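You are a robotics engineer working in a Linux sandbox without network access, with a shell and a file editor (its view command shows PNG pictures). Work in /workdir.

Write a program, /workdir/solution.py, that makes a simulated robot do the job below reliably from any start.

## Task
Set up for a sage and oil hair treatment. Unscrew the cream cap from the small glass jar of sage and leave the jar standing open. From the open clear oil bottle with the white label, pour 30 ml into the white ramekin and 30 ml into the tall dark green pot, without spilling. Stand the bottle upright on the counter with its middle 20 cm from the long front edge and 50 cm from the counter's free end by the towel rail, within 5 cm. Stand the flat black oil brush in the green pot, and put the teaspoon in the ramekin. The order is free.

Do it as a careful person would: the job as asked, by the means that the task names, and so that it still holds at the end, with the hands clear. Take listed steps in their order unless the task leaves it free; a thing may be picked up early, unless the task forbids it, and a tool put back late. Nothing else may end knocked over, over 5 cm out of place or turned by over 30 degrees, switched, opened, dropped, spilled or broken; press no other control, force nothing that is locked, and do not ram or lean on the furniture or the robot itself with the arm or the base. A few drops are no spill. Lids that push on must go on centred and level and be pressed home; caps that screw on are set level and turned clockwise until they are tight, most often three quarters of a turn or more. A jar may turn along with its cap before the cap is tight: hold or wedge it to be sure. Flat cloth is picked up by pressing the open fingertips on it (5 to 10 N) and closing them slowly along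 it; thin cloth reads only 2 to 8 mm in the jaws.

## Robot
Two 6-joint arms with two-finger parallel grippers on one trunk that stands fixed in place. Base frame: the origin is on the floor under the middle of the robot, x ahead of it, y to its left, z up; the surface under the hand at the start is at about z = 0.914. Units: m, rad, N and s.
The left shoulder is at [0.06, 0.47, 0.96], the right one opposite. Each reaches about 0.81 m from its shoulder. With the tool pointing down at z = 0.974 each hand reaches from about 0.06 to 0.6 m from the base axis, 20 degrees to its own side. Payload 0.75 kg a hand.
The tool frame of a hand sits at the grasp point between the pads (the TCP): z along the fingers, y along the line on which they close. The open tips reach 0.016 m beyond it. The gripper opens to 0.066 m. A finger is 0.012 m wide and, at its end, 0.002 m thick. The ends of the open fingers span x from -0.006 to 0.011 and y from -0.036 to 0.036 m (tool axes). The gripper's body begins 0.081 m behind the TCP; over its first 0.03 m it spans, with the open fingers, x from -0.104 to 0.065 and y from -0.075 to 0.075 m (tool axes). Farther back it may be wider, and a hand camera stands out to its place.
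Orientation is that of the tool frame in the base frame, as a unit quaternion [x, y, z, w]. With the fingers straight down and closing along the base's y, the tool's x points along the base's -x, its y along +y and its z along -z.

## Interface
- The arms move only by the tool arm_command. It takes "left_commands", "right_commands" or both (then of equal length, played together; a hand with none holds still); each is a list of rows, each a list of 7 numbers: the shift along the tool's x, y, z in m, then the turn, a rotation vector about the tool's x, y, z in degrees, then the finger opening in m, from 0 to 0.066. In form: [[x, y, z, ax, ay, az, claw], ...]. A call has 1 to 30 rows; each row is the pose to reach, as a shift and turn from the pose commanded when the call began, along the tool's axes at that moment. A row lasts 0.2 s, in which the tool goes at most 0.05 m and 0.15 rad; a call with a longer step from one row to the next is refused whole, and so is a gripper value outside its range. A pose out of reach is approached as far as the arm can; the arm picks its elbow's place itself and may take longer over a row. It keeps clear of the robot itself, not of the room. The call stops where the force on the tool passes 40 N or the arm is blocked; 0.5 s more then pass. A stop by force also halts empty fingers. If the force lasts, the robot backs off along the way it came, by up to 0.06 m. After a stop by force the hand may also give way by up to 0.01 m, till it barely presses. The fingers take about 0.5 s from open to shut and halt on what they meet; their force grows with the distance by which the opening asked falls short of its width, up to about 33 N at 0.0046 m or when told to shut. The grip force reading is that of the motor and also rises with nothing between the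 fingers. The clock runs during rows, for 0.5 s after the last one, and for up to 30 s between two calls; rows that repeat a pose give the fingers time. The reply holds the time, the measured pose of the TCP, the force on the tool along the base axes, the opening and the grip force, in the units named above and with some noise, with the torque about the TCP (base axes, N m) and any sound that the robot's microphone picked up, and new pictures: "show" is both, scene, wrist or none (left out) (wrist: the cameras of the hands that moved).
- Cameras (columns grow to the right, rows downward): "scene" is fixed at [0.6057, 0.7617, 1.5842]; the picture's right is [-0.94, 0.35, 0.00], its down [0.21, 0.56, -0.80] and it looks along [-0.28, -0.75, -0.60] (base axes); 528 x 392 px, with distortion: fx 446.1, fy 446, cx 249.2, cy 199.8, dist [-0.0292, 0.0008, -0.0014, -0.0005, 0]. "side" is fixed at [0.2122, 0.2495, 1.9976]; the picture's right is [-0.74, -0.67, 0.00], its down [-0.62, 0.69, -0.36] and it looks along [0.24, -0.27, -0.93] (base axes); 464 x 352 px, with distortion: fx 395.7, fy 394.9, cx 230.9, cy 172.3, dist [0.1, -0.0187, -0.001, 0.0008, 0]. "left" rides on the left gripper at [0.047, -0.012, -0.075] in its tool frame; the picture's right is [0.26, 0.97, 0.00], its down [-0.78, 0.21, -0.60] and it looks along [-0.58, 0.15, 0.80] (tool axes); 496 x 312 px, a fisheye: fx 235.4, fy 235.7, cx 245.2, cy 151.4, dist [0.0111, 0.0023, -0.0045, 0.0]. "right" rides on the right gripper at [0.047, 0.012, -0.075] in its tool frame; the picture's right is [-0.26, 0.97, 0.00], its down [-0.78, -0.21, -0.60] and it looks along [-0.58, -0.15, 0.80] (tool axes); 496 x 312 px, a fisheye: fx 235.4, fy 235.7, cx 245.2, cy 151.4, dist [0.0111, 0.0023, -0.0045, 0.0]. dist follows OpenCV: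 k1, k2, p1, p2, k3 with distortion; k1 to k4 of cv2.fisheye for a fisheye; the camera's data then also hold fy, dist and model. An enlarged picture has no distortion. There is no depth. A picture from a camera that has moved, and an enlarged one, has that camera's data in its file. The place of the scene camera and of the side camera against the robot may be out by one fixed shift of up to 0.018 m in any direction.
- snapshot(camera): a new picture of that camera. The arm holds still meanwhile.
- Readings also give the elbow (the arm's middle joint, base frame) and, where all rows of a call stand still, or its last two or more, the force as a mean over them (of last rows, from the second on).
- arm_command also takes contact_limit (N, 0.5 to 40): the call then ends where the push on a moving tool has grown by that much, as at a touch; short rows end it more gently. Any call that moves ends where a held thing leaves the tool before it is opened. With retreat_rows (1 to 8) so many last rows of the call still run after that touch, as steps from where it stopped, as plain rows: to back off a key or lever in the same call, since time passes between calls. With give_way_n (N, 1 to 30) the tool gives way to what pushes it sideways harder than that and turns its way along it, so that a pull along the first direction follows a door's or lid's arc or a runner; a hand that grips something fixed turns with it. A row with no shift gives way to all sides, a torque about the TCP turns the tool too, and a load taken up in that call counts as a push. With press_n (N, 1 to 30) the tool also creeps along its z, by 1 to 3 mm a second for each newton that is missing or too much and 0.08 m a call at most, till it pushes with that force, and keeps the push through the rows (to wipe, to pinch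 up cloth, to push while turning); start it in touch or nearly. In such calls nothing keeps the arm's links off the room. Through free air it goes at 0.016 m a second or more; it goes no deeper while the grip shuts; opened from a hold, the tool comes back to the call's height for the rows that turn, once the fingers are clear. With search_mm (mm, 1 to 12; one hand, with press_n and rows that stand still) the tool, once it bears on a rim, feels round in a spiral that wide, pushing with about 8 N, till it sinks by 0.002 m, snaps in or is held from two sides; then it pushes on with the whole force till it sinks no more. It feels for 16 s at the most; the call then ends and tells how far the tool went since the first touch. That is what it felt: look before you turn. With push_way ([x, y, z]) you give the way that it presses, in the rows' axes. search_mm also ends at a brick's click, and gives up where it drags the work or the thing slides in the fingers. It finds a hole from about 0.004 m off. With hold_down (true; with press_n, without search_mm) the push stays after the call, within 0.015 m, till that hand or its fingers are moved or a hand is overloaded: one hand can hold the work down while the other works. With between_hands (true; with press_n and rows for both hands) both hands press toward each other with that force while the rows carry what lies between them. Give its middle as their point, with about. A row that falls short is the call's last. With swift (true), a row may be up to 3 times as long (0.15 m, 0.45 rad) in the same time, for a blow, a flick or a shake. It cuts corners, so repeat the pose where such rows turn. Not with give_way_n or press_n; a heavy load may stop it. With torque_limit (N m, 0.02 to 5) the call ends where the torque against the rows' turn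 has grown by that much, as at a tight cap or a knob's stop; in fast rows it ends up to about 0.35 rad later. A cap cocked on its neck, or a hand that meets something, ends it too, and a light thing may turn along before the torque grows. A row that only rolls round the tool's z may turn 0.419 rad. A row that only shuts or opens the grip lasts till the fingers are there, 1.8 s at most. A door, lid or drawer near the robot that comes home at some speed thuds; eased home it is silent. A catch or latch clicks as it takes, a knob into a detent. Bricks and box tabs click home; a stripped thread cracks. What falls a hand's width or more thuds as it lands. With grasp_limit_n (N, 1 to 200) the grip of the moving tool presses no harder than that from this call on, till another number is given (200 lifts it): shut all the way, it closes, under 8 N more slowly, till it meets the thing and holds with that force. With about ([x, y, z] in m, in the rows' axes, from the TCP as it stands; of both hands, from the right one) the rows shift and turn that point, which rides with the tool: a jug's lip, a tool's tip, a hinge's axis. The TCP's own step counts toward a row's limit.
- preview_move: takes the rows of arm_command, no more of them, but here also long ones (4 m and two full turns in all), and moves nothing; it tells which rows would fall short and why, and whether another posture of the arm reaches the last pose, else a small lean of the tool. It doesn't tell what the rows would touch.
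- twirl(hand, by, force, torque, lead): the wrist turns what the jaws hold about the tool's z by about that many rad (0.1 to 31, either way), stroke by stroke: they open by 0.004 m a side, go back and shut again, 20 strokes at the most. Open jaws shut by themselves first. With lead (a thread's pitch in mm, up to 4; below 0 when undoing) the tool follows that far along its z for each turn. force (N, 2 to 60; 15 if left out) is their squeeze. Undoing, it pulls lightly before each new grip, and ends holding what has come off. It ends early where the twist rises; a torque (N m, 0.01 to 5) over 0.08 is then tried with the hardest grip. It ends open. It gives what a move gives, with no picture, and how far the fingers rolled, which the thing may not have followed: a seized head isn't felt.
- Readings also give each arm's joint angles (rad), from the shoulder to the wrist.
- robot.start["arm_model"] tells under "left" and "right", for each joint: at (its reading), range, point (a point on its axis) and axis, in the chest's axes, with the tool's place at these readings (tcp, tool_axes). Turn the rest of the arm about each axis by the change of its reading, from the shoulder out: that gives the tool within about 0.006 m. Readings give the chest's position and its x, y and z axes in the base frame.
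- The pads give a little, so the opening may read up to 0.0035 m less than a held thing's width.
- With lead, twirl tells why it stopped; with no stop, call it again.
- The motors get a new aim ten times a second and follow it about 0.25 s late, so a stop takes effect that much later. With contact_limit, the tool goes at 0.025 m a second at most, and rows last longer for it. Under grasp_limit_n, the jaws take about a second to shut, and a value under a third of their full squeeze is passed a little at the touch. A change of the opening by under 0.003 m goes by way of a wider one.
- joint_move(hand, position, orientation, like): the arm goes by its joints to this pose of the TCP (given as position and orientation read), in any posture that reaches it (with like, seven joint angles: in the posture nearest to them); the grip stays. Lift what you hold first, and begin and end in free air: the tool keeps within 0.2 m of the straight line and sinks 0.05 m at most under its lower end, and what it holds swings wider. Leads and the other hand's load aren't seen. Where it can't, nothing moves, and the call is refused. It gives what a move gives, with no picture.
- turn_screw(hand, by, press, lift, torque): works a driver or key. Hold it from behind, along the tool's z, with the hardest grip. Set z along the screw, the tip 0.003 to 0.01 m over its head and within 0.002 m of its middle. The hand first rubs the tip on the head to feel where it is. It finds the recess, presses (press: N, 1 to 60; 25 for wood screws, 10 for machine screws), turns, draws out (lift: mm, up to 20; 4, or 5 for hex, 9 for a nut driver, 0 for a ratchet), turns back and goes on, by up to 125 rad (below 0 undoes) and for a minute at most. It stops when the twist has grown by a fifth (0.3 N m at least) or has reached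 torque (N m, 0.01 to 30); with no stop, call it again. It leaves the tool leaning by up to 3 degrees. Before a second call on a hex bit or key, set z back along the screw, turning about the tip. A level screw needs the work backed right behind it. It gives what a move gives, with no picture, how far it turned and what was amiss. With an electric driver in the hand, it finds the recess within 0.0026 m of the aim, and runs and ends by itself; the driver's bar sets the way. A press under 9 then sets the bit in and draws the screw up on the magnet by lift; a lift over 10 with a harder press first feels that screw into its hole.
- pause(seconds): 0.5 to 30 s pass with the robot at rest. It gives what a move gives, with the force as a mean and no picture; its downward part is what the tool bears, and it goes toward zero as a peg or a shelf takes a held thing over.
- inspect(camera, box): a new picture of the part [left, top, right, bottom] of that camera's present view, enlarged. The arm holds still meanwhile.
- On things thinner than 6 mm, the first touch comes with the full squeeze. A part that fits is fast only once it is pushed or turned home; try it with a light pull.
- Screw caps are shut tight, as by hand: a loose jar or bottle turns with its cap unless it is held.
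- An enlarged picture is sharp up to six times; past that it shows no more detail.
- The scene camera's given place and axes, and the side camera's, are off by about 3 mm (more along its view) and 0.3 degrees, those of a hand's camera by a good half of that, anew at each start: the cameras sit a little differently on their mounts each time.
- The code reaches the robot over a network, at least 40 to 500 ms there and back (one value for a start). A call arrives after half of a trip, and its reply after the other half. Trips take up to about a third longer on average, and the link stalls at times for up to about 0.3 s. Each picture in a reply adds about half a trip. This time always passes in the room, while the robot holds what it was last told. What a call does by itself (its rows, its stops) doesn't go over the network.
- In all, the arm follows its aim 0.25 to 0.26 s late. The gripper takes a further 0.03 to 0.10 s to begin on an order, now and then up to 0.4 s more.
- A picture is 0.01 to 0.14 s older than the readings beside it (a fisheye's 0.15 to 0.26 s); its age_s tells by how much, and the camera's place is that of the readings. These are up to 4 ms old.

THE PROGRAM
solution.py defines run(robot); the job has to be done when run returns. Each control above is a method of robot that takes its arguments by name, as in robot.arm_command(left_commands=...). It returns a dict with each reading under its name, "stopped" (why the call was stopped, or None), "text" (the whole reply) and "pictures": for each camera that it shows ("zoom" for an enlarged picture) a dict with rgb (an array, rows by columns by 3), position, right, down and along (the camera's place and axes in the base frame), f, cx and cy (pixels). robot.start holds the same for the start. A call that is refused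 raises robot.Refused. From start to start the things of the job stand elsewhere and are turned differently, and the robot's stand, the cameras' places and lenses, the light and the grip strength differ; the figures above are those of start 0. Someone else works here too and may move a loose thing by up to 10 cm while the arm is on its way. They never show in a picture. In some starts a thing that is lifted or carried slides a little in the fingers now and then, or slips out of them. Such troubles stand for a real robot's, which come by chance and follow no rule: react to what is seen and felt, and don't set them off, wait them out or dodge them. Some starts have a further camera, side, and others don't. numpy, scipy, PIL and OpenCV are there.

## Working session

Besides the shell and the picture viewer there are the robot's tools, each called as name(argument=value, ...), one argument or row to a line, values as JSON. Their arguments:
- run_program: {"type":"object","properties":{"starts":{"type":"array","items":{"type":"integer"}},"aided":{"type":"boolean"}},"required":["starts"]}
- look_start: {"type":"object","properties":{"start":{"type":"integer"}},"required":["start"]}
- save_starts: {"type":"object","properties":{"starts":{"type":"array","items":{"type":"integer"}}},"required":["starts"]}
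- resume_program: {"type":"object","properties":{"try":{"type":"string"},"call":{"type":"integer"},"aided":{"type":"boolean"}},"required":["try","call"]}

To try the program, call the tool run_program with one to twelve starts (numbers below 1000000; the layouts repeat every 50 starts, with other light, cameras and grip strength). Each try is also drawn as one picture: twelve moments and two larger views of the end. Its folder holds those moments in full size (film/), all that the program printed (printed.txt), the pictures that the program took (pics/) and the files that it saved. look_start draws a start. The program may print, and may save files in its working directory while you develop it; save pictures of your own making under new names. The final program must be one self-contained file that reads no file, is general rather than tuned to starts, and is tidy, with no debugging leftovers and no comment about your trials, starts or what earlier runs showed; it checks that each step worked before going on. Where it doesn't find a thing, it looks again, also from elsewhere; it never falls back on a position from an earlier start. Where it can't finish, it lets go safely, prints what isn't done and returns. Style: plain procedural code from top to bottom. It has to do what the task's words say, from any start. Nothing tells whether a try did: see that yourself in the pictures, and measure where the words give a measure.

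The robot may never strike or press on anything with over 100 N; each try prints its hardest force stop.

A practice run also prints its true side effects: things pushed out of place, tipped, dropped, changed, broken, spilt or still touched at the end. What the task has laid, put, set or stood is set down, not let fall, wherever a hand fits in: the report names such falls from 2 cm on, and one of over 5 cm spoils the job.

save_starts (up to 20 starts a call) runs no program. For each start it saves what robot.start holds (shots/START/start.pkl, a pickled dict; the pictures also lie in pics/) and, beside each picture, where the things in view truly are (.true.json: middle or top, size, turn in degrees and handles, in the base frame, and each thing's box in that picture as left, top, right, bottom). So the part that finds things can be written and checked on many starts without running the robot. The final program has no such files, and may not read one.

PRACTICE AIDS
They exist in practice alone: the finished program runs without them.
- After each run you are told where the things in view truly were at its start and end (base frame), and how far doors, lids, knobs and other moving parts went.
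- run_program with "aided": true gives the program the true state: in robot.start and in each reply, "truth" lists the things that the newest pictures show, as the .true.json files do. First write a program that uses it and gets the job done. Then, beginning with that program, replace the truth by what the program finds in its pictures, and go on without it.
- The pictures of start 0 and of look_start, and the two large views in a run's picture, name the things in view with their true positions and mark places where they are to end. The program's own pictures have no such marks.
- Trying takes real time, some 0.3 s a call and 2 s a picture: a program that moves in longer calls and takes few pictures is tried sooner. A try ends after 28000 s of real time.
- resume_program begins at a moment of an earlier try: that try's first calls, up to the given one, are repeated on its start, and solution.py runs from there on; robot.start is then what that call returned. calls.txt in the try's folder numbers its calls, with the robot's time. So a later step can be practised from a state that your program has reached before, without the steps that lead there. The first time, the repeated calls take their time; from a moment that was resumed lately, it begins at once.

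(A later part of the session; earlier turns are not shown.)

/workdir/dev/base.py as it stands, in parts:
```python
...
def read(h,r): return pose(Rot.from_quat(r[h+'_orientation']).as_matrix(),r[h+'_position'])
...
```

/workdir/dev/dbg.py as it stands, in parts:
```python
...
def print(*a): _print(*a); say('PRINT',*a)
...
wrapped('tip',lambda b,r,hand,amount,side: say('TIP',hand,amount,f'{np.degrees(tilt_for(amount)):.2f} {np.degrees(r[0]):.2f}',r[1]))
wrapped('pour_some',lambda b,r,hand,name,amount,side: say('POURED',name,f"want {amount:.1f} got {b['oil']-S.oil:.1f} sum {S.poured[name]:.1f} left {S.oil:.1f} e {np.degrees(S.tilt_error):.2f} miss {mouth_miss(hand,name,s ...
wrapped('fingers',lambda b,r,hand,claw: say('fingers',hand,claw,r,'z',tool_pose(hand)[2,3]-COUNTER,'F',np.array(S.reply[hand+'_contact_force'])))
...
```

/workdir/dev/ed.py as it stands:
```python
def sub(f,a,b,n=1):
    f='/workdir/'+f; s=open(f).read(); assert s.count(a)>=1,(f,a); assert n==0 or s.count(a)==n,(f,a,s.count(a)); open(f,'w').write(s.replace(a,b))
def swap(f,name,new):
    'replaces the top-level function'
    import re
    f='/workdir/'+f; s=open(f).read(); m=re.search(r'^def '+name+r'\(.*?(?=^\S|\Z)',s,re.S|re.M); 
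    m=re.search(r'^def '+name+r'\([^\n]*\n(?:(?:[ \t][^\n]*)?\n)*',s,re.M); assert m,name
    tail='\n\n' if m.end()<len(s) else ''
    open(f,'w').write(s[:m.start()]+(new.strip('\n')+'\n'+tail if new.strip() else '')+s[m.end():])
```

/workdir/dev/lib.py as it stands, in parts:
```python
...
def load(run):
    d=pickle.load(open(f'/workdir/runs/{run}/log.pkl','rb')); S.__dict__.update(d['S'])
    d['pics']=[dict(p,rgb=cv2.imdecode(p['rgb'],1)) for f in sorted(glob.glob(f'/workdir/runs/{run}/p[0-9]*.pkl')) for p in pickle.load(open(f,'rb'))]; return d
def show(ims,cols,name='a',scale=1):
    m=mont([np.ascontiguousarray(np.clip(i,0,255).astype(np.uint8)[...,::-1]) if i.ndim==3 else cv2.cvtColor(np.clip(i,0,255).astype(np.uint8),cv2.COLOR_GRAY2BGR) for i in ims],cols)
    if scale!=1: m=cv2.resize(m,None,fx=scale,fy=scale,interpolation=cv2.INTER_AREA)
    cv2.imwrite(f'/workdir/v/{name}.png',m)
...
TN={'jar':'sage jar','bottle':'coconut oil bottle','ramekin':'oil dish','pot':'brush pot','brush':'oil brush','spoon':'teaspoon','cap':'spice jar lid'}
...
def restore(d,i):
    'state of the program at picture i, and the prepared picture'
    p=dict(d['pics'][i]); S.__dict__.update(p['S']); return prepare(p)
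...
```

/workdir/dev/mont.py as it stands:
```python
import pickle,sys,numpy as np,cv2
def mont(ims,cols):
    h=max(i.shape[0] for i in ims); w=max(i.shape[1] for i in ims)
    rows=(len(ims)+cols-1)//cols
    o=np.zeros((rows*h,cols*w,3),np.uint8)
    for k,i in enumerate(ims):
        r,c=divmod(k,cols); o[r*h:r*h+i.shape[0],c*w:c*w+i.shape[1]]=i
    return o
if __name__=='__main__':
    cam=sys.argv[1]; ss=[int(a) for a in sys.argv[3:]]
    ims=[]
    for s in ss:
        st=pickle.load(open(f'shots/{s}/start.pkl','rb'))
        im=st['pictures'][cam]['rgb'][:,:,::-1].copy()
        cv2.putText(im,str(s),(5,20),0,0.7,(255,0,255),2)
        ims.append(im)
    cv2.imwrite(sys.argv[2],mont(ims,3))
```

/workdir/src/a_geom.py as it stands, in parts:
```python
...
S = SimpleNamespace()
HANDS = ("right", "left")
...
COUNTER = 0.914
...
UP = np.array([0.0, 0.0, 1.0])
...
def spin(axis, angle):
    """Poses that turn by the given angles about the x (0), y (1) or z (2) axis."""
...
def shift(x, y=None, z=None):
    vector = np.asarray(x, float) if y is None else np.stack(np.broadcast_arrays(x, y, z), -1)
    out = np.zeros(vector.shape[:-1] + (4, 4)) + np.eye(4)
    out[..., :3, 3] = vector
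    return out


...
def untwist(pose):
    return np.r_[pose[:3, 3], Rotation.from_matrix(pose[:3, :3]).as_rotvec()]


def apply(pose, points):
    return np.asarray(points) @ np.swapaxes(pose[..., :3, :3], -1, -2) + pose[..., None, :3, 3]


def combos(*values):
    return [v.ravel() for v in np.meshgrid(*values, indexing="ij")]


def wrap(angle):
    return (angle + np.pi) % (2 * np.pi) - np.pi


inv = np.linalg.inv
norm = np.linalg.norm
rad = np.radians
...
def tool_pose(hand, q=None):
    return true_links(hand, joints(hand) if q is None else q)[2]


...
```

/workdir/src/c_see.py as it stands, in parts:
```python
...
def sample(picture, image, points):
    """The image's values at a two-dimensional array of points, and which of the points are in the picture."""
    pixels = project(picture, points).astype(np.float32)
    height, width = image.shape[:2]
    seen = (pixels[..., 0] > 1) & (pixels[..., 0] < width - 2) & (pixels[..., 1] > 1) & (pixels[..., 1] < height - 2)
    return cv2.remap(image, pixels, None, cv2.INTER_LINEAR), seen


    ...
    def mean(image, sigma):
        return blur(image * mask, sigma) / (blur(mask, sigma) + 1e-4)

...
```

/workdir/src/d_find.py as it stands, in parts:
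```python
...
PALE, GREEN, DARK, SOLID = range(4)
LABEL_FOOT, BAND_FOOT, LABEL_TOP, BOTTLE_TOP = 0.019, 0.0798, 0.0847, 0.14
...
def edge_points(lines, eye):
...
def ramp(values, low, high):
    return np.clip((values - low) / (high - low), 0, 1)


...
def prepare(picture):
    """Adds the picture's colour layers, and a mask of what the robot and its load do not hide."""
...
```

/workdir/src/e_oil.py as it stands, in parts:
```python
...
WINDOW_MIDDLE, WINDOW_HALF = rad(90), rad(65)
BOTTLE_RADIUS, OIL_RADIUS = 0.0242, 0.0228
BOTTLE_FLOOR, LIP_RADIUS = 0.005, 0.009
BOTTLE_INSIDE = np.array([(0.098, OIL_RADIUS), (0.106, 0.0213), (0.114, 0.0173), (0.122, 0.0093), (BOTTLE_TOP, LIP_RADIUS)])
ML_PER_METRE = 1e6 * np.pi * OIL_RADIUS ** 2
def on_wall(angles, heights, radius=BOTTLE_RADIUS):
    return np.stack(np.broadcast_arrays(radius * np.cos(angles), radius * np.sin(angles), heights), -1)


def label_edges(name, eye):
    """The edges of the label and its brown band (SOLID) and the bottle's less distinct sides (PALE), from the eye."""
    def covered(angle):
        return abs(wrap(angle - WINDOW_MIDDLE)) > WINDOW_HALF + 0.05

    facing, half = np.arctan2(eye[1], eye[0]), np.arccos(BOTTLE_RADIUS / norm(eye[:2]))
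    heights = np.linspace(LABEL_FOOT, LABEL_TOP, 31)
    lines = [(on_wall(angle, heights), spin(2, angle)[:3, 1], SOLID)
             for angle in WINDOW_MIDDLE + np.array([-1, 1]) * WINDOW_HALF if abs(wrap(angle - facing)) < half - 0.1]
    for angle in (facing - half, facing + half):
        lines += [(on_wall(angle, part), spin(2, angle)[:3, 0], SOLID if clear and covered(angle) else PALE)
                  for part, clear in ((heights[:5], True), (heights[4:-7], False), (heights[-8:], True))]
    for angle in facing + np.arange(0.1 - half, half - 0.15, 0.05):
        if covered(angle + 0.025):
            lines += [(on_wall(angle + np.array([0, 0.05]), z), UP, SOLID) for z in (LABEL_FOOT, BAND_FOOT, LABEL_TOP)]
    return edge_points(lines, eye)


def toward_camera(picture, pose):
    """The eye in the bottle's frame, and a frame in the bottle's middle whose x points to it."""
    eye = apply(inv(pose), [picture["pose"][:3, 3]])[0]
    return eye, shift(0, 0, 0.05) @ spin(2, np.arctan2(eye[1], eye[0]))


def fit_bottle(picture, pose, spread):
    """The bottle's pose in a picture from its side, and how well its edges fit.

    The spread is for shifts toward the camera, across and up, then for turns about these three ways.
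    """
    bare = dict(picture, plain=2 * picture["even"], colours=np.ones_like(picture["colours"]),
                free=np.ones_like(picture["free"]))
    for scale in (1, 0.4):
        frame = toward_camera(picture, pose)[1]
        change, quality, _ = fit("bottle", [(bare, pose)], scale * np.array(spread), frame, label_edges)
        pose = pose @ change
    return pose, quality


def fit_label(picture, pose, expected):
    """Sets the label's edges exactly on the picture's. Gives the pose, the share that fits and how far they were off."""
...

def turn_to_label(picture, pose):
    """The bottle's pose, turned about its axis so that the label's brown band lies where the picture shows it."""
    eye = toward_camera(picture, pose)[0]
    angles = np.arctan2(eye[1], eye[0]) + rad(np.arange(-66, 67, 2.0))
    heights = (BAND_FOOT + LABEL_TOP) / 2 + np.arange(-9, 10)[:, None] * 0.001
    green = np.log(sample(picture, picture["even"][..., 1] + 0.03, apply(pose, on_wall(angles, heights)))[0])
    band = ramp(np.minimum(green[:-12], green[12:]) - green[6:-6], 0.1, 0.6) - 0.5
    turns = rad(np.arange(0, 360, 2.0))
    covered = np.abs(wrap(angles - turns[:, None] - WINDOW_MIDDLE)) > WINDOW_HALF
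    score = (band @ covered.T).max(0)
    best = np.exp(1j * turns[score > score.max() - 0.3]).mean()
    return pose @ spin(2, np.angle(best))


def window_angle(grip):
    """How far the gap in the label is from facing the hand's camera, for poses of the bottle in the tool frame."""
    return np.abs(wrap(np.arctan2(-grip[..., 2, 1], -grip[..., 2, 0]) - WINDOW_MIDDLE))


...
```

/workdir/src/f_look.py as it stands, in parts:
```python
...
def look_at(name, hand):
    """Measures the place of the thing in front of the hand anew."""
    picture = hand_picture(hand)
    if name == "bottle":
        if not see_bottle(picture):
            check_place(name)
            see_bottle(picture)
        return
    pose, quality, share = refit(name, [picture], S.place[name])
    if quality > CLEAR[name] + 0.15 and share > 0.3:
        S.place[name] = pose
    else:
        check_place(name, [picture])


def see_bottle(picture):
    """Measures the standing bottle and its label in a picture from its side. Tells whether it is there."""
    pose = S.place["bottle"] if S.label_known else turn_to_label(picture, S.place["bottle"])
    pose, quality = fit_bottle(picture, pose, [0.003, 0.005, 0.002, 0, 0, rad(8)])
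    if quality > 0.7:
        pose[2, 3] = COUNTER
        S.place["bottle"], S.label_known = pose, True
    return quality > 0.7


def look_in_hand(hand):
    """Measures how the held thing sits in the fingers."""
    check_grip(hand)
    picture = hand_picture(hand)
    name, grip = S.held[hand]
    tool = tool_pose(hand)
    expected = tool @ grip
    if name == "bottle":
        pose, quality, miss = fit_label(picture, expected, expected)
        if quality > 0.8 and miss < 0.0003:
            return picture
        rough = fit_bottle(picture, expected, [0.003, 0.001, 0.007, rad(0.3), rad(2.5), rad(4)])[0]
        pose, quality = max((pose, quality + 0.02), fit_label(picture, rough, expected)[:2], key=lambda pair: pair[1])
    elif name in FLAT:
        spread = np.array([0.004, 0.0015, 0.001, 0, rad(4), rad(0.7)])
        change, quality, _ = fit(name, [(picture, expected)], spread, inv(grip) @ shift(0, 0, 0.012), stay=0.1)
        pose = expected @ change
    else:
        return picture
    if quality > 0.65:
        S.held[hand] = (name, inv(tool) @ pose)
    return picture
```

```bash
cd /workdir && python3 - <<'E'
exec(open('/workdir/dev/ed.py').read())
sub('src/e_oil.py','''BOTTLE_RADIUS, OIL_RADIUS = 0.0242, 0.0228
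''','''BOTTLE_RADIUS, OIL_RADIUS = 0.0242, 0.0228
LOGO_HEIGHT, LOGO_INSIDE, LOGO_OUTSIDE = 0.0679, 0.0068, 0.0093
''')
sub('src/e_oil.py','''for z in (LABEL_FOOT, BAND_FOOT, LABEL_TOP)]
    return''','''for z in (LABEL_FOOT, BAND_FOOT, LABEL_TOP)]
    around = np.arange(16)[:, None] * np.pi / 8 + [-0.1, 0.1]
    for radius in (LOGO_INSIDE, LOGO_OUTSIDE):
        angles = WINDOW_MIDDLE + np.pi + radius * np.cos(around) / BOTTLE_RADIUS
        arcs = on_wall(angles, LOGO_HEIGHT + radius * np.sin(around))
        lines += [(arc, np.ones(3), SOLID) for arc in arcs[np.abs(wrap(angles[:, 0] - facing)) < half - 0.3]]
    return''')
sub('src/e_oil.py',"The edges of the label and its brown band (SOLID) and the bottle's less distinct sides (PALE), from the eye.","The edges of the label, its brown band and its ring (SOLID) and the bottle's fainter sides (PALE), from the eye.")
swap('src/e_oil.py','turn_to_label','''
def label_ink(angles, heights):
    """What ink on the label (1) and its absence (-0.3) speak for; 0 where the label leaves a gap."""
    across = np.abs(wrap(angles - WINDOW_MIDDLE - np.pi))
    ring = np.hypot(across * BOTTLE_RADIUS, heights - LOGO_HEIGHT)
    ink = ((heights > BAND_FOOT) & (heights < LABEL_TOP)) | ((ring > LOGO_INSIDE) & (ring < LOGO_OUTSIDE))
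    text = sum((across < rad(half)) & (np.abs(heights - z) < 0.0037) for half, z in ((24, 0.0523), (47, 0.04)))
    return np.where(ink, 1.0, np.where(text, 0.5, -0.3)) * (across < np.pi - WINDOW_HALF) * (heights < LABEL_TOP)


def turn_to_label(picture, pose):
    """The bottle's pose, turned about its axis so that the label's print lies where the picture shows it."""
    eye = toward_camera(picture, pose)[0]
    angles = np.arctan2(eye[1], eye[0]) + rad(np.arange(-64, 65, 2.0))
    heights = np.arange(0.028, 0.0975, 0.001)[:, None]
    green = np.log(sample(picture, picture["even"][..., 1] + 0.03, apply(pose, on_wall(angles, heights)))[0])
    dark = ramp(cv2.morphologyEx(green, cv2.MORPH_BLACKHAT, np.ones((11, 1))), 0.1, 0.6)
    turns = rad(np.arange(0, 360, 2.0))
    ink = label_ink(angles - turns[:, None, None], heights[5:-5])
    score = np.max([(ink * (dark[k:k + ink.shape[1]] - 0.45 * (ink > 0))).sum((1, 2)) for k in range(11)], 0)
    return pose @ spin(2, np.angle(np.exp(1j * turns[score > score.max() - 1]).mean()))
''')
E
cat > /tmp/mkside.py <<'E'
exec(open('/workdir/dev/lib.py').read())
out=[]
for run in sorted(os.listdir('/workdir/runs')):
    if run[:3]<'012' or not os.path.exists(f'/workdir/runs/{run}/log.pkl'): continue
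    d=load(run)
    for p in d['pics']:
        if p['camera'] in HANDS and 'bottle' in p['S']['place'] and not p['S']['held'] and ('_exp' in p['why'] or 'look_at' in p['why']):
            S.__dict__.update(p['S']); t=p['truth']['coconut oil bottle']
            loc=apply(inv(tool_pose(p['camera'])),[t['centre']])[0]
            if abs(loc[1])<.03 and .02<loc[2]<.09 and abs(tool_pose(p['camera'])[2,2])<.6 and not t.get('tilt'):
                e=np.mean([p['S']['place'][k][:2,3]-p['truth'][TN[k]]['centre'][:2] for k in('pot','ramekin') if k in p['S']['place']],0)
                out.append((run,p,shift(*(t['centre'][:2]+e),COUNTER)@spin(2,rad(t['yaw']))))
pickle.dump(out,open('/tmp/side.pkl','wb')); print(len(out))
E
python3 /tmp/mkside.py
cat > /tmp/b3.py <<'E'
exec(open('/workdir/dev/lib.py').read())
import time
D=pickle.load(open('/tmp/side.pkl','rb')); rng=np.random.default_rng(0)
for run,p,true in D:
    S.__dict__.update(p['S']); p=prepare(dict(p)); t0=time.time()
    ref,q=fit_bottle(p,true,[0.003,0.005,0.002,0,0,rad(3)]); t1=time.time()-t0
    eye,frame=toward_camera(p,ref); view=np.degrees(wrap(np.arctan2(eye[1],eye[0])-WINDOW_MIDDLE)); o=[]
    for dx,dy in((0,0),(0,.004),(0,-.004),(.006,0),(-.006,0),(0,.008),(0,-.008)):
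        g=ref@frame@shift(dx,dy,0)@inv(frame)@spin(2,rng.uniform(0,6.28)); g[2,3]=COUNTER
        y=turn_to_label(p,g); o.append(int(np.degrees(untwist(inv(ref)@y)[5])))
    print(run[2:],p['i'],f'view {view:.0f} q {q:.2f} {t1:.1f}s',(untwist(inv(true@frame)@ref@frame)*[1e3,1e3,1e3,0,0,57.3]).round()[[0,1,2,5]],o)
E
python3 /tmp/b3.py
```

```text
38
2_start16 22 view -133 q 0.94 0.3s [ 1. -1.  3.  0.] [0, -14, 10, 0, -3, -29, 176]
2_start16 23 view -110 q 0.94 0.2s [-0. -3.  0.  3.] [-5, -18, 172, -2, -9, -34, -177]
2_start16 38 view -60 q 0.93 0.2s [-2.  0.  2.  4.] [6, -3, 14, 5, 6, -16, 26]
2_start26 20 view 133 q 0.97 0.3s [-3. -0.  3. -1.] [1, -8, 12, 0, 4, -173, 29]
2_start26 21 view 168 q 0.93 0.3s [-4.  1.  3.  1.] [-1, -10, 9, 0, 0, -21, 20]
2_start39 21 view 59 q 0.94 0.2s [ 0.  1.  0. -3.] [0, -8, 9, 1, 0, 53, 19]
2_start39 30 view -62 q 0.96 0.2s [-0.  2.  2.  4.] [-1, -9, 6, 0, -1, -20, -58]
2_start39 62 view -56 q 0.94 0.2s [-4.  3.  7.  5.] [-9, -56, -72, 0, -98, -59, -102]
2_start48 22 view 146 q 0.97 0.2s [ 0.  5.  2. -0.] [0, -11, 10, -1, 1, -20, 22]
2_start48 31 view -100 q 0.94 0.2s [ 0.  4.  3. -2.] [-5, -13, 13, -4, -7, -33, -178]
2_start5 22 view 98 q 0.92 0.2s [-1.  4.  4. -6.] [4, -1, 13, 3, 5, 172, 23]
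2_start5 31 view 74 q 0.96 0.2s [-2.  6.  3. -4.] [0, -9, 8, 0, 0, 157, 17]
2_start5 67 view 141 q 0.98 0.3s [-0.  3.  1. -1.] [0, -9, 11, -1, 1, -164, 23]
2_start7 20 view 139 q 0.89 0.3s [ 3. -3.  1.  0.] [0, -10, 11, 0, 2, -160, 23]
2_start7 26 view -168 q 0.97 0.3s [ 1. -2.  1. -1.] [0, -12, 10, 0, -1, -20, 19]
2_start7 42 view -154 q 0.96 0.3s [ 1. -3.  3.  1.] [0, -10, 10, 1, 0, -20, 21]
3_start17 20 view -16 q 0.96 0.1s [ 3.  1.  2. -0.] [0, -18, -13, 3, -3, -18, -3]
3_start17 21 view 99 q 0.94 0.2s [-4. -1. -2. -4.] [3, -172, 11, 4, 6, 167, 29]
3_start17 22 view -26 q 0.95 0.1s [3. 2. 3. 0.] [-2, -18, -23, 0, -5, -28, -22]
3_start18 20 view -110 q 0.95 0.2s [1. 1. 0. 2.] [-2, -18, 173, 0, -6, -30, -179]
3_start18 21 view -61 q 0.96 0.2s [ 2. -0. -1.  3.] [-1, -10, 9, 0, -1, -20, 16]
3_start18 22 view -121 q 0.96 0.3s [1. 0. 1. 2.] [-1, -18, 10, 0, -4, -29, 174]
3_start19 20 view 132 q 0.97 0.3s [-2.  4.  0.  1.] [0, -11, 13, 0, 3, -158, 30]
3_start19 21 view 163 q 0.97 0.3s [ 0.  2. -1.  0.] [0, -10, 11, 0, 1, -18, 20]
3_start19 22 view -112 q 0.92 0.2s [ 2. -2.  1.  3.] [-4, -20, 11, -2, -8, -33, 179]
3_start20 20 view 20 q 0.98 0.1s [-2.  2.  1. -0.] [0, 18, 18, -1, 2, 17, 35]
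3_start20 21 view 132 q 0.95 0.3s [-0.  3.  1. -1.] [0, -8, 15, 0, 3, -164, 32]
3_start20 22 view 11 q 0.98 0.1s [-2.  2.  1. -0.] [1, 9, 13, -2, 6, 9, 13]
3_start20 23 view -33 q 0.95 0.1s [-2. -2.  3.  4.] [1, -9, -10, 2, 0, -28, -30]
3_start20 24 view -4 q 0.93 0.1s [-5.  3.  1. -6.] [-3, -6, 15, 1, -4, -6, 0]
3_start20 25 view 11 q 0.97 0.1s [-1. -0.  3.  0.] [0, 9, 12, -3, 5, 8, 14]
3_start21 20 view -21 q 0.92 0.1s [0. 1. 3. 1.] [5, -4, -20, 9, 4, -21, -18]
3_start21 21 view 53 q 0.91 0.2s [ 0. -1.  2. -3.] [0, -8, 10, 0, 0, -17, 20]
3_start21 22 view -32 q 0.90 0.1s [-1.  1.  4.  2.] [-1, -14, 11, 0, -2, -35, -29]
3_start23 20 view -102 q 0.97 0.2s [-3.  2.  3.  3.] [-5, -16, 12, -1, -8, -26, -175]
3_start23 21 view -79 q 0.94 0.2s [-2.  2.  3.  2.] [-1, -11, 10, 0, 0, -19, -163]
3_start23 22 view -111 q 0.95 0.2s [-1. -1.  4.  3.] [-2, -18, 172, 1, -6, -26, -178]
3_start23 23 view -99 q 0.96 0.2s [-1. -4. -1.  3.] [-4, -11, 170, -1, -7, -20, -179]
```

```bash
cd /workdir && python3 - <<'E'
exec(open('/workdir/dev/ed.py').read())
swap('src/f_look.py','see_bottle','''
def see_bottle(picture):
    """Measures the standing bottle and its label in a picture from its side. Tells whether it is there."""
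    known = S.place["bottle"]
    ray = known[:3, 3] - picture["pose"][:3, 3]
    across = np.cross(UP, ray) / norm(ray[:2])
    best, found = 0, None
    for step in sorted(range(-5, 6), key=abs):
        guess = turn_to_label(picture, shift(0.004 * step * across) @ known)
        pose, quality = fit_bottle(picture, guess, [0.006, 0.003, 0.002, 0, 0, rad(8)])
        if quality > best:
            best, found = quality, pose
        if best > 0.9:
            break
    if best > 0.84:
        found[2, 3] = COUNTER
        S.place["bottle"], S.label_known = found, True
    S.best = best
    return best > 0.84
''')
E
cat > /tmp/b4.py <<'E'
exec(open('/workdir/dev/lib.py').read())
import time
D=pickle.load(open('/tmp/side.pkl','rb')); rng=np.random.default_rng(int(sys.argv[1]))
for run,p,true in D[int(sys.argv[1])::2]:
    S.__dict__.update(p['S']); p=prepare(dict(p)); t0=time.time()
    ref,q=fit_bottle(p,true,[0.003,0.005,0.002,0,0,rad(3)]); ref[2,3]=COUNTER
    eye,frame=toward_camera(p,ref); view=np.degrees(wrap(np.arctan2(eye[1],eye[0])-WINDOW_MIDDLE)); o=[]
    for r in (.005,.005,.012,.02,.02,.045,.07):
        a=rng.uniform(0,6.28); dx,dy=r*np.cos(a),r*np.sin(a)
        S.place['bottle']=ref@frame@shift(dx,dy,0)@inv(frame)@spin(2,rng.uniform(0,6.28))
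        ok=see_bottle(p); e=untwist(inv(ref)@S.place['bottle'])
        bad=ok and (norm(e[:2])>.004 or abs(e[5])>rad(10))
        o.append(f"{S.best:.2f}"+(f"!({norm(e[:2])*1e3:.0f},{np.degrees(e[5]):.0f})" if bad else '' if ok else f'-({dx*1e3:.0f},{dy*1e3:.0f})'*(r<.03)))
    print(run[2:],p['i'],f'view {view:.0f} q {q:.2f} {time.time()-t0:.0f}s',*o)
E
export OMP_NUM_THREADS=1 OPENBLAS_NUM_THREADS=1; python3 /tmp/b4.py 0 > /tmp/o0 & python3 /tmp/b4.py 1 > /tmp/o1; wait; cat /tmp/o0 /tmp/o1
```

```text
2_start16 22 view -133 q 0.94 7s 0.94 0.94 0.94 0.94 0.94 0.70 0.71
2_start16 23 view -110 q 0.94 8s 0.96 0.94 0.93 0.94 0.95 0.81 0.82
2_start26 20 view 133 q 0.97 8s 0.97 0.97 0.97 0.96 0.93!(3,132) 0.67 0.78
2_start39 21 view 59 q 0.94 6s 0.94 0.95 0.94 0.94 0.94 0.87!(68,57) 0.83
2_start39 62 view -56 q 0.94 7s 0.90!(1,-55) 0.94 0.90!(1,-55) 0.92 0.94!(41,-47) 0.71 0.64
2_start48 31 view -100 q 0.94 8s 0.94 0.94 0.93 0.98 0.96 0.75 0.56
2_start5 31 view 74 q 0.96 6s 0.96 0.96 0.96 0.95 0.95 0.79 0.69
2_start7 20 view 139 q 0.89 11s 0.93 0.93 0.91 0.89 0.93 0.65 0.70
2_start7 42 view -154 q 0.96 7s 0.95 0.95 0.96 0.96 0.95 0.62 0.62
3_start17 21 view 99 q 0.94 6s 0.94 0.94 0.94 0.94 0.94 0.76 0.93!(28,96)
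3_start18 20 view -110 q 0.95 7s 0.95 0.95 0.95 0.95 0.95 0.91!(15,-109) 0.72
3_start18 22 view -121 q 0.96 7s 0.96 0.96 0.96 0.96 0.91!(1,135) 0.76 0.72
3_start19 21 view 163 q 0.97 10s 0.96 0.97 0.97 0.97 0.97 0.80 0.80
3_start20 20 view 20 q 0.98 5s 0.94!(4,17) 0.94!(4,18) 0.95!(14,19) 0.93!(6,17) 0.94!(4,16) 0.74 0.65
3_start20 22 view 11 q 0.98 5s 0.94 0.98 0.98 0.94 0.91!(7,23) 0.72 0.76
3_start20 24 view -4 q 0.93 5s 0.97 0.97 0.97 0.93!(6,7) 0.92!(6,9) 0.79 0.77
3_start21 20 view -21 q 0.92 5s 0.92 0.92 0.92 0.92 0.95!(16,-18) 0.70 0.64
3_start21 22 view -32 q 0.90 7s 0.90 0.91!(27,-28) 0.91 0.90 0.93!(29,-30) 0.75 0.79
3_start23 21 view -79 q 0.94 6s 0.94 0.94 0.94 0.91 0.93 0.75 0.93!(67,-75)
3_start23 23 view -99 q 0.96 7s 0.97 0.97 0.97 0.97 0.97 0.79 0.57/workdir/src/e_oil.py:96: RuntimeWarning: divide by zero encountered in log
  green = np.log(sample(picture, picture["even"][..., 1] + 0.03, apply(pose, on_wall(angles, heights)))[0])
/workdir/src/e_oil.py:101: RuntimeWarning: Mean of empty slice.
  return pose @ spin(2, np.angle(np.exp(1j * turns[score > score.max() - 1]).mean()))
numpy/_core/_methods.py:144: RuntimeWarning: invalid value encountered in scalar divide
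  ret = ret.dtype.type(ret / rcount)
Traceback (most recent call last):
  File "/tmp/b4.py", line 11, in <module>
    ok=see_bottle(p); e=untwist(inv(ref)@S.place['bottle'])
  File "/workdir/src/f_look.py", line 164, in see_bottle
    pose, quality = fit_bottle(picture, guess, [0.006, 0.003, 0.002, 0, 0, rad(8)])
                    ~~~~~~~~~~^^^^^^^^^^^^^^^^^^^^^^^^^^^^^^^^^^^^^^^^^^^^^^^^^^^^^
  File "/workdir/src/e_oil.py", line 55, in fit_bottle
    change, quality, _ = fit("bottle", [(bare, pose)], scale * np.array(spread), frame, label_edges)
                         ~~~^^^^^^^^^^^^^^^^^^^^^^^^^^^^^^^^^^^^^^^^^^^^^^^^^^^^^^^^^^^^^^^^^^^^^^^^
  File "/workdir/src/d_find.py", line 220, in fit
    points, normals, colours = edges(name, eye)
                               ~~~~~^^^^^^^^^^^
  File "/workdir/src/e_oil.py", line 29, in label_edges
    for angle in facing + np.arange(0.1 - half, half - 0.15, 0.05):
                          ~~~~~~~~~^^^^^^^^^^^^^^^^^^^^^^^^^^^^^^^
ValueError: arange: cannot compute length
/workdir/src/e_oil.py:96: RuntimeWarning: divide by zero encountered in log
  green = np.log(sample(picture, picture["even"][..., 1] + 0.03, apply(pose, on_wall(angles, heights)))[0])
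```

```bash
cd /workdir && cat > /tmp/b5.py <<'E'
exec(open('/workdir/dev/lib.py').read())
D=pickle.load(open('/tmp/side.pkl','rb')); ims=[]
for run,p,true in D:
    S.__dict__.update(p['S']); p=prepare(dict(p))
    ref,q=fit_bottle(p,true,[0.003,0.005,0.002,0,0,rad(3)])
    eye,frame=toward_camera(p,ref); view=np.degrees(wrap(np.arctan2(eye[1],eye[0])-WINDOW_MIDDLE))
    if abs(view)<58:
        # planar view through the axis
        Y,Z=np.meshgrid(np.arange(-.04,.04,.0004),np.arange(.15,-.01,-.0004)); f=ref@frame@shift(0,0,-.05)
        im=sample(p,p['rgb'],apply(f,np.stack([0*Y,Y,Z],-1)))[0]; im=np.ascontiguousarray(im); cv2.putText(im,f'{view:.0f} z{eye[2]*1e3:.0f}',(2,14),0,.45,(0,0,255)); ims.append(im)
show(ims,6)
E
python3 /tmp/b5.py
```

```text
(no output)
```

View /workdir/v/a.png

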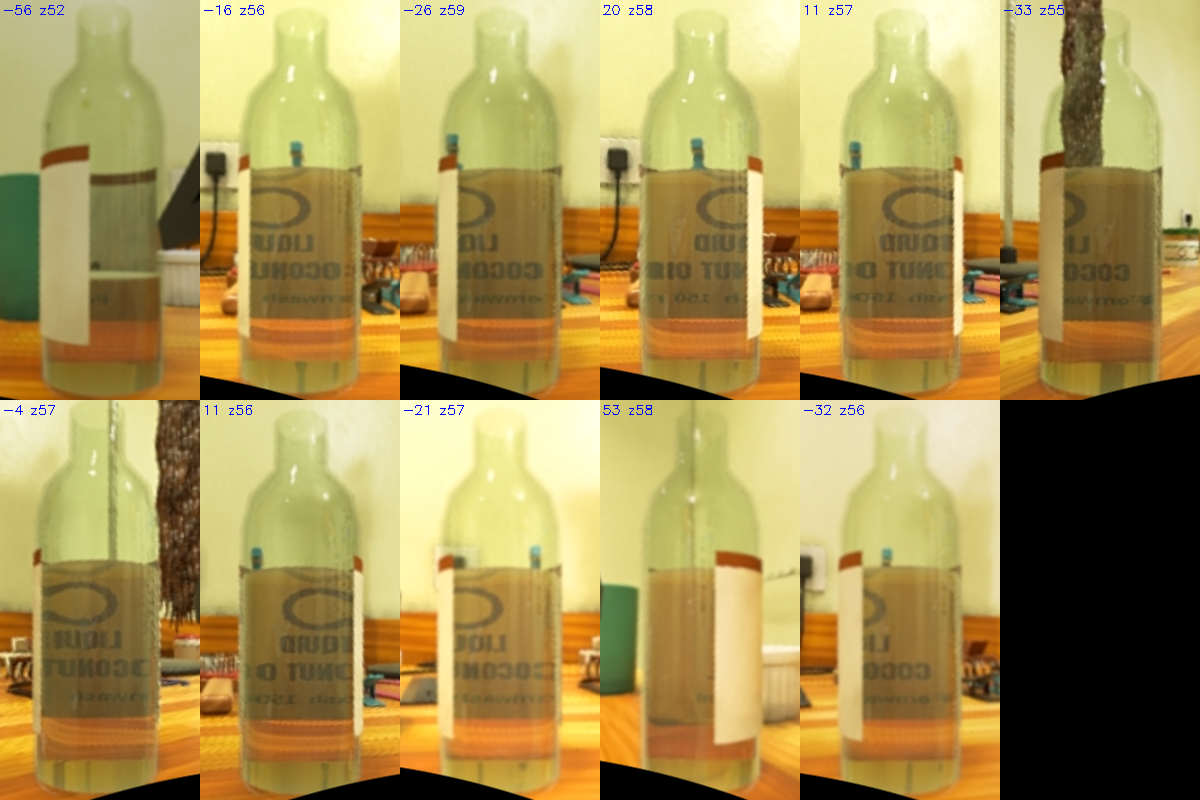

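```bash
cd /workdir && cat > /tmp/b6.py <<'E'
exec(open('/workdir/dev/lib.py').read())
D=pickle.load(open('/tmp/side.pkl','rb')); acc=[]; 
Y,Z=np.meshgrid(np.arange(-.035,.035,.00025),np.arange(.15,.08,-.00025))
for run,p,true in D:
    S.__dict__.update(p['S']); p=prepare(dict(p))
    ref,q=fit_bottle(p,true,[0.003,0.005,0.002,0,0,rad(3)]); ref=fit_label(p,ref,ref)[0]
    eye,frame=toward_camera(p,ref); f=ref@frame@shift(0,0,-.05)
    im=np.log(sample(p,p['rgb'].astype(np.float32)+5,apply(f,np.stack([0*Y,Y,Z],-1)))[0]); acc.append(im-np.median(im[:,np.r_[0:30,-30:0]],axis=(0,1)))
m=np.median(acc,0); print(m[150,140],m[220,140],m[60,140],m[220,55])
BO=np.array([(0.086,.024),(0.098, 0.024), (0.106, 0.0225), (0.114, 0.0185), (0.122, 0.0115),(.126,.0105), (0.14, 0.0105)])
ims=[]
for c in range(3):
    im=np.repeat((200+m[...,c]*400)[...,None],3,-1).clip(0,255).astype(np.uint8).copy()
    if c==2:
      for z in np.arange(.088,.14,.002):
        r=np.interp(z,*BO.T); s=(np.interp(z+.002,*BO.T)-np.interp(z-.002,*BO.T))/.004; d=.14; ze=.057
        co=(r-s*(z-ze))/d; x,y=r*co,r*np.sqrt(1-co*co); k=d/(d-x)
        for sg in(1,-1): cv2.circle(im,(int((sg*y*k+.035)/.00025),int((.15-(ze+(z-ze)*k))/.00025)),1,(255,0,0),-1)
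    ims.append(im)
show(ims,3,scale=1.5)
E
python3 /tmp/b6.py
```

```text
[-0.1221 -0.0804 -0.2426] [-0.1293 -0.0838 -0.2282] [-0.0811 -0.0423 -0.1583] [-0.2126 -0.1754 -0.3432]
```

View /workdir/v/a.png

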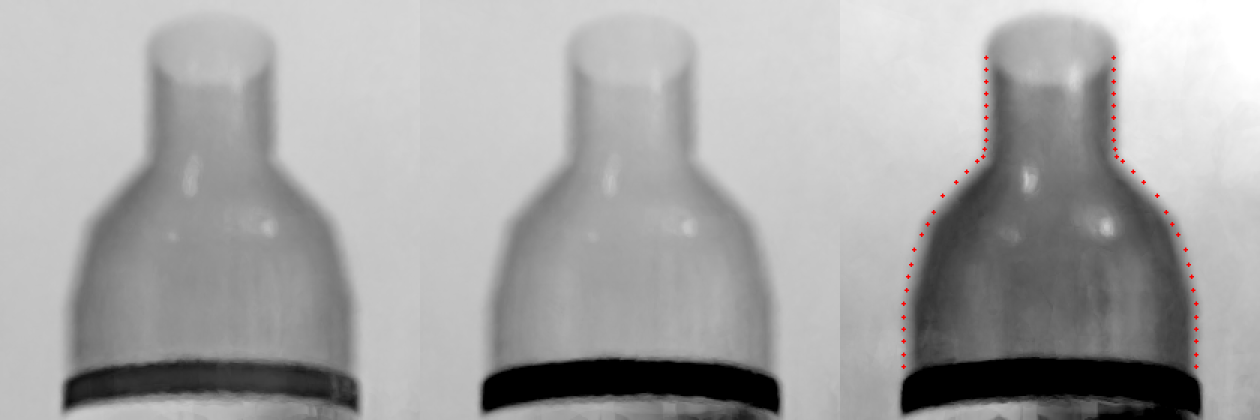

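```bash
cd /workdir && python3 - <<'E'
exec(open('/workdir/dev/ed.py').read())
sub('src/e_oil.py','''def fit_bottle(''','''def find_shoulder(picture, pose):
    """The pose near this one at which the bottle's shoulder and neck show, darker than what is behind, and how clearly."""
    eye, frame = toward_camera(picture, pose)
    z = np.arange(0.087, BOTTLE_TOP, 0.002)
    radius = np.interp(z, *BOTTLE_INSIDE.T) + 0.001
    slope = np.gradient(radius, z)
    half = np.arccos(np.clip((radius - slope * (z - eye[2])) / norm(eye[:2]), -1, 1))
    sides = [on_wall(np.arctan2(eye[1], eye[0]) + side * half, z, radius) for side in (-1, 1)]
    points, normals, _ = edge_points([(side, side[1:] * [1, 1, 0], PALE) for side in sides], eye)
    moves = np.stack(combos(np.arange(-6, 7) * 0.004, np.arange(-24, 25) * 0.0015, np.arange(-2, 3) * 0.002), -1)
    poses = pose @ frame @ shift(moves) @ inv(frame)
    blue = np.log(picture["even"][..., 2] + 0.05)
    inner, outer = [sample(picture, blue, apply(poses, points + way * 0.0018 * normals))[0] for way in (-1, 1)]
    score = np.clip((outer - inner) / 0.12, -0.2, 1).mean(1) - 2 * np.abs(moves) @ [1, 0.3, 5]
    return poses[score.argmax()], score.max()


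def fit_bottle(''')
sub('src/e_oil.py','''np.log(sample(picture, picture["even"][..., 1] + 0.03, apply(pose, on_wall(angles, heights)))[0])''','''sample(picture, np.log(picture["even"][..., 1] + 0.03), apply(pose, on_wall(angles, heights)))[0]''')
swap('src/f_look.py','see_bottle','''
def see_bottle(picture):
    """Measures the standing bottle and its label in a picture from its side. Tells whether it is there."""
    pose, outline_shows = find_shoulder(picture, S.place["bottle"])
    pose, quality = fit_bottle(picture, turn_to_label(picture, pose), [0.004, 0.001, 0.002, 0, 0, rad(5)])
    S.best = outline_shows, quality
    if outline_shows < 0.45 or quality < 0.8:
        return False
    pose[2, 3] = COUNTER
    S.place["bottle"], S.label_known = pose, True
    return True
''')
E
sed -i 's/f"{S.best:.2f}"/f"{S.best[0]:.2f}\/{S.best[1]:.2f}"/' /tmp/b4.py
export OMP_NUM_THREADS=1 OPENBLAS_NUM_THREADS=1; python3 /tmp/b4.py 0 > /tmp/o0 & python3 /tmp/b4.py 1 > /tmp/o1; wait; cat /tmp/o0 /tmp/o1 | sed 's/0\././g'
```

```text
2_start16 22 view -133 q .94 2s .99/.94 1.00/.94 .99/.94 .95/.94 .96/.94 .53/.60 .60/.43
2_start16 38 view -60 q .93 2s .98/.93 .98/.93 .96/.93 .94/.93 .94/.93 .45/.53 .35/.45
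2_start26 21 view 168 q .93 3s .90/.94 .90/.94 .90/.93 .88/.94 .86/.94 .76/.70 .56/.60
2_start39 30 view -62 q .96 2s .92/.96 .92/.96 .89/.96 .90/.96 .88/.96 .80/.81!(6,-1) .46/.52
2_start48 22 view 146 q .97 2s .98/.97 1.00/.97 .97/.97 .95/.97 .96/.97 .52/.50 .44/.64
2_start5 22 view 98 q .92 2s .91/.92 .91/.92 .90/.92 .89/.92 .91/.92 .55/.39 .50/.45
2_start5 67 view 141 q .98 3s 1.00/.97 1.00/.98 .98/.98 .96/.97 .96/.97 .43/.57 .46/.43
2_start7 26 view -168 q .97 2s .78/.97 .79/.97 .81/.96 .77/.96 .77/.97 .56/.83!(8,130) .53/.74
3_start17 20 view -16 q .96 1s 1.00/.96 1.00/.96 .98/.95 .98/.93 .96/.96 .56/.90!(5,2) .47/.44
3_start17 22 view -26 q .95 1s 1.00/.95 1.00/.94 .97/.95 .99/.94 .97/.94 .56/.39 .58/.50
3_start18 21 view -61 q .96 2s 1.00/.96 1.00/.96 .99/.96 .96/.96 .97/.96 .36/.60 .42/.37
3_start19 20 view 132 q .97 2s 1.00/.97 .99/.97 .98/.97 .97/.97 .96/.97 .52/.39 .50/.39
3_start19 22 view -112 q .92 2s .85/.92 .88/.92 .83/.92 .84/.91 .80/.92 .78/.92 .64/.39
3_start20 21 view 132 q .95 2s .93/.95 .92/.95 .92/.95 .91/.95 .92/.95 .52/.66 .32/.36
3_start20 23 view -33 q .95 1s .85/.95 .91/.95 .83/.94 .81/.93 .86/.94 .54/.81!(33,-30) .64/.55
3_start20 25 view 11 q .97 1s 1.00/.97 1.00/.97 .99/.97 .98/.97 .97/.97 .93/.97 .59/.52
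3_start21 21 view 53 q .91 2s .97/.90 .97/.91 .96/.91 .94/.91 .93/.91!(5,-4) .89/.90 .49/.35
3_start23 20 view -102 q .97 2s .96/.97 .97/.97 .97/.97 .98/.97 .94/.97 .81/.89!(4,1) .34/.58
3_start23 22 view -111 q .95 2s 1.00/.95 .98/.95 .98/.95 .97/.95 .99/.95 .53/.44 .36/.35
2_start16 23 view -110 q .94 2s .92/.94 .90/.94 .91/.96 .90/.94 .90/.96 .55/.30 .31/.38
2_start26 20 view 133 q .97 3s .90/.97 .88/.97 .88/.97 .88/.97 .87/.97 .43/.82 .56/.50
2_start39 21 view 59 q .94 2s 1.00/.94 .99/.95 .98/.95 .96/.95 .96/.94 .43/.60 .55/.22
2_start39 62 view -56 q .94 2s .95/.94 .96/.94 .94/.94 .99/.94 .92/.94 .75/.73 .57/.30
2_start48 31 view -100 q .94 2s 1.00/.94 .99/.94 .99/.98 .97/.94 .98/.94 .55/.54 .43/.22
2_start5 31 view 74 q .96 2s 1.00/.96 1.00/.96 .97/.96 .97/.96 .99/.96 .81/.96 .41/.44
2_start7 20 view 139 q .89 3s .94/.89 .94/.89 .94/.89 .93/.89 .92/.89 .32/.30 .44/.37
2_start7 42 view -154 q .96 2s .99/.95 1.00/.95 .99/.96 .99/.96 .96/.95 .37/.63 .55/.47
3_start17 21 view 99 q .94 2s .82/.94 .83/.94 .81/.94 .83/.94 .81/.94 .52/.35 .37/.76
3_start18 20 view -110 q .95 2s .99/.95 1.00/.95 .99/.95 .96/.95 .99/.95 .58/.95 .50/.48
3_start18 22 view -121 q .96 2s .99/.96 1.00/.96 .98/.96 .98/.96 .97/.96 .53/.86!(2,-131) .49/.35
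3_start19 21 view 163 q .97 2s .99/.97 1.00/.97 .99/.97 .97/.97 .97/.97 .41/.62 .30/.70
3_start20 20 view 20 q .98 1s .99/.98 1.00/.97 .98/.98 .96/.98 .95/.97 .48/.92!(4,16) .54/.44
3_start20 22 view 11 q .98 1s 1.00/.98 1.00/.98 .98/.98 .97/.98 .98/.98 .86/.93!(14,7) .44/.44
3_start20 24 view -4 q .93 2s .76/.93 .77/.94 .74/.97 .76/.90!(9,11) .77/.90!(8,10) .51/.95 .46/.46
3_start21 20 view -21 q .92 2s .98/.92 .99/.92 .96/.92 .96/.92 .97/.92 .51/.82!(5,-21) .49/.49
3_start21 22 view -32 q .90 1s 1.00/.90 .99/.91 .98/.90 .99/.90 .94/.90 .70/.85 .50/.50
3_start23 21 view -79 q .94 2s 1.00/.94 1.00/.94 .99/.94 .97/.94 .97/.94 .55/.38 .38/.47
3_start23 23 view -99 q .96 2s 1.00/.97 .98/.97 .98/.97 .99/.97 .97/.97 .93/.96 .51/.28
```

```bash
cd /workdir && python3 - <<'E'
exec(open('/workdir/dev/ed.py').read())
sub('src/f_look.py','''    S.best = outline_shows, quality
    if outline_shows < 0.45 or quality < 0.8:''','''    if quality < max(0.8, 1.5 - outline_shows):''')
E
cat > /tmp/lv4.py <<'E'
exec(open('/workdir/dev/lib.py').read())
ims=[]
for run in sys.argv[1:]:
    d=load(run); row=[]
    for p in d['pics']:
        i=p['i']
        if p['camera'] in HANDS and p['why'][0]=='look_in_hand' and p['why'][2] in('pour_some','pour') and i+1<len(d['pics']):
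            p=restore(d,i); h=p['camera']; nxt=d['pics'][i+1]['S']
            if h not in nxt['held']: continue
            pose=tool_pose(h)@nxt['held'][h][1]; oil=nxt['oil'] or 120
            eye=toward_camera(p,pose)[0]; A=np.arctan2(eye[1],eye[0])+rad(np.arange(-65,65,1.)); lev=BOTTLE_FLOOR+oil/ML_PER_METRE
            Z=lev+np.arange(.014,-.014,-.0002)
            im=sample(p,p['rgb'].astype(np.float32),apply(pose,on_wall(A[None],Z[:,None],OIL_RADIUS)))[0]; im=np.ascontiguousarray((im*170/np.percentile(im,80)).clip(0,255).astype(np.uint8))
            im[70,:12]=im[70,-12:]=(0,255,255); cv2.putText(im,f"{oil:.1f} w{np.degrees(window_angle(nxt['held'][h][1])):.0f}",(2,12),0,.4,(0,0,255)); row.append(im)
    ims+=(row+[np.zeros_like(row[0])]*10)[:10]
show(ims,10)
E
python3 /tmp/lv4.py 012_start5 012_start16 012_start39; grep -hE 'LEVEL|POURED' runs/012_start16/trace.txt runs/012_start5/trace.txt runs/012_start39/trace.txt | cut -c1-120
```

```text
[63 p30 t109] LEVEL None 0.0632 0.0938 window 101
[102 p45 t159] LEVEL 0.079 0.0632 0.0938 window 59.7
[109 p48 t174] LEVEL 0.0678 0.058 0.0753 window 59.5
[109 p48 t174] POURED ramekin want 19.5 got 18.3 sum 18.3 left 102.5 e -0.12 miss 2.3
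[116 p51 t190] LEVEL 0.0618 0.0552 0.0688 window 61.8
[116 p51 t190] POURED ramekin want 7.6 got 9.8 sum 28.1 left 92.7 e 0.20 miss 1.5
[123 p54 t211] LEVEL 0.0619 0.0521 0.063 window 61.8
[123 p54 t211] POURED ramekin want 1.9 got -0.3 sum 27.8 left 93.0 e -0.32 miss 1.2
[130 p57 t225] LEVEL 0.0592 0.0536 0.0632 window 61.6
[130 p57 t225] POURED ramekin want 2.2 got 4.4 sum 32.2 left 88.6 e 0.14 miss 1.9
[139 p63 t235] LEVEL 0.0592 0.0556 0.0629 window 61.2
[146 p66 t250] LEVEL 0.0483 0.0387 0.0553 window 61.3
[146 p66 t250] POURED pot want 19.5 got 17.8 sum 17.8 left 70.7 e -0.04 miss 4.1
[153 p69 t264] LEVEL 0.0436 0.0366 0.0488 window 61.3
[153 p69 t264] POURED pot want 8.0 got 7.6 sum 25.4 left 63.1 e -0.10 miss 3.8
[160 p72 t279] LEVEL 0.041 0.0336 0.0448 window 61.2
[160 p72 t279] POURED pot want 4.6 got 4.3 sum 29.6 left 58.8 e -0.16 miss 5.0
[94 p38 t187] LEVEL 0.078 0.0632 0.0938 window 73.8
[101 p41 t202] LEVEL 0.0655 0.0571 0.0742 window 73.8
[101 p41 t202] POURED ramekin want 19.5 got 20.3 sum 20.3 left 98.9 e 0.08 miss 2.2
[108 p44 t220] LEVEL 0.0591 0.0537 0.0668 window 74.7
[108 p44 t220] POURED ramekin want 6.3 got 10.4 sum 30.8 left 88.4 e 0.66 miss 8.0
[118 p50 t234] LEVEL 0.0589 0.0555 0.0628 window 74.3
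[125 p53 t250] LEVEL 0.0476 0.0386 0.0547 window 76.3
[125 p53 t250] POURED pot want 19.5 got 18.4 sum 18.4 left 69.6 e 0.54 miss 1.2
[132 p56 t265] LEVEL 0.0442 0.036 0.0483 window 74.5
[132 p56 t265] POURED pot want 7.5 got 5.6 sum 24.0 left 64.0 e 0.18 miss 2.8
[139 p59 t281] LEVEL 0.041 0.0334 0.0454 window 73.4
[139 p59 t281] POURED pot want 6.0 got 5.1 sum 29.1 left 58.8 e 0.02 miss 4.6
[89 p36 t183] LEVEL 0.0784 0.0632 0.0938 window 58.6
[95 p38 t198] LEVEL 0.0649 0.0577 0.0745 window 58
[95 p38 t198] POURED ramekin want 19.5 got 22.1 sum 22.1 left 97.8 e 0.24 miss 3.3
[101 p40 t213] LEVEL 0.0625 0.0537 0.0661 window 57.9
[101 p40 t213] POURED ramekin want 5.2 got 3.8 sum 25.9 left 93.9 e 0.00 miss 3.8
[107 p42 t232] LEVEL 0.0595 0.0517 0.0637 window 58.1
[107 p42 t232] POURED ramekin want 4.1 got 4.9 sum 30.8 left 89.0 e 0.14 miss 3.3
[116 p47 t244] LEVEL 0.059 0.0558 0.0632 window 58.1
[122 p49 t258] LEVEL 0.0496 0.0388 0.055 window 58.1
[122 p49 t258] POURED pot want 19.5 got 15.4 sum 15.4 left 72.9 e -0.32 miss 2.3
[128 p51 t274] LEVEL 0.0447 0.0359 0.0503 window 58.4
[128 p51 t274] POURED pot want 9.5 got 8.1 sum 23.4 left 64.8 e -0.54 miss 2.4
[134 p53 t289] LEVEL 0.0411 0.0339 0.0457 window 58.4
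[134 p53 t289] POURED pot want 6.6 got 5.8 sum 29.2 left 59.0 e -0.66 miss 1.8
```

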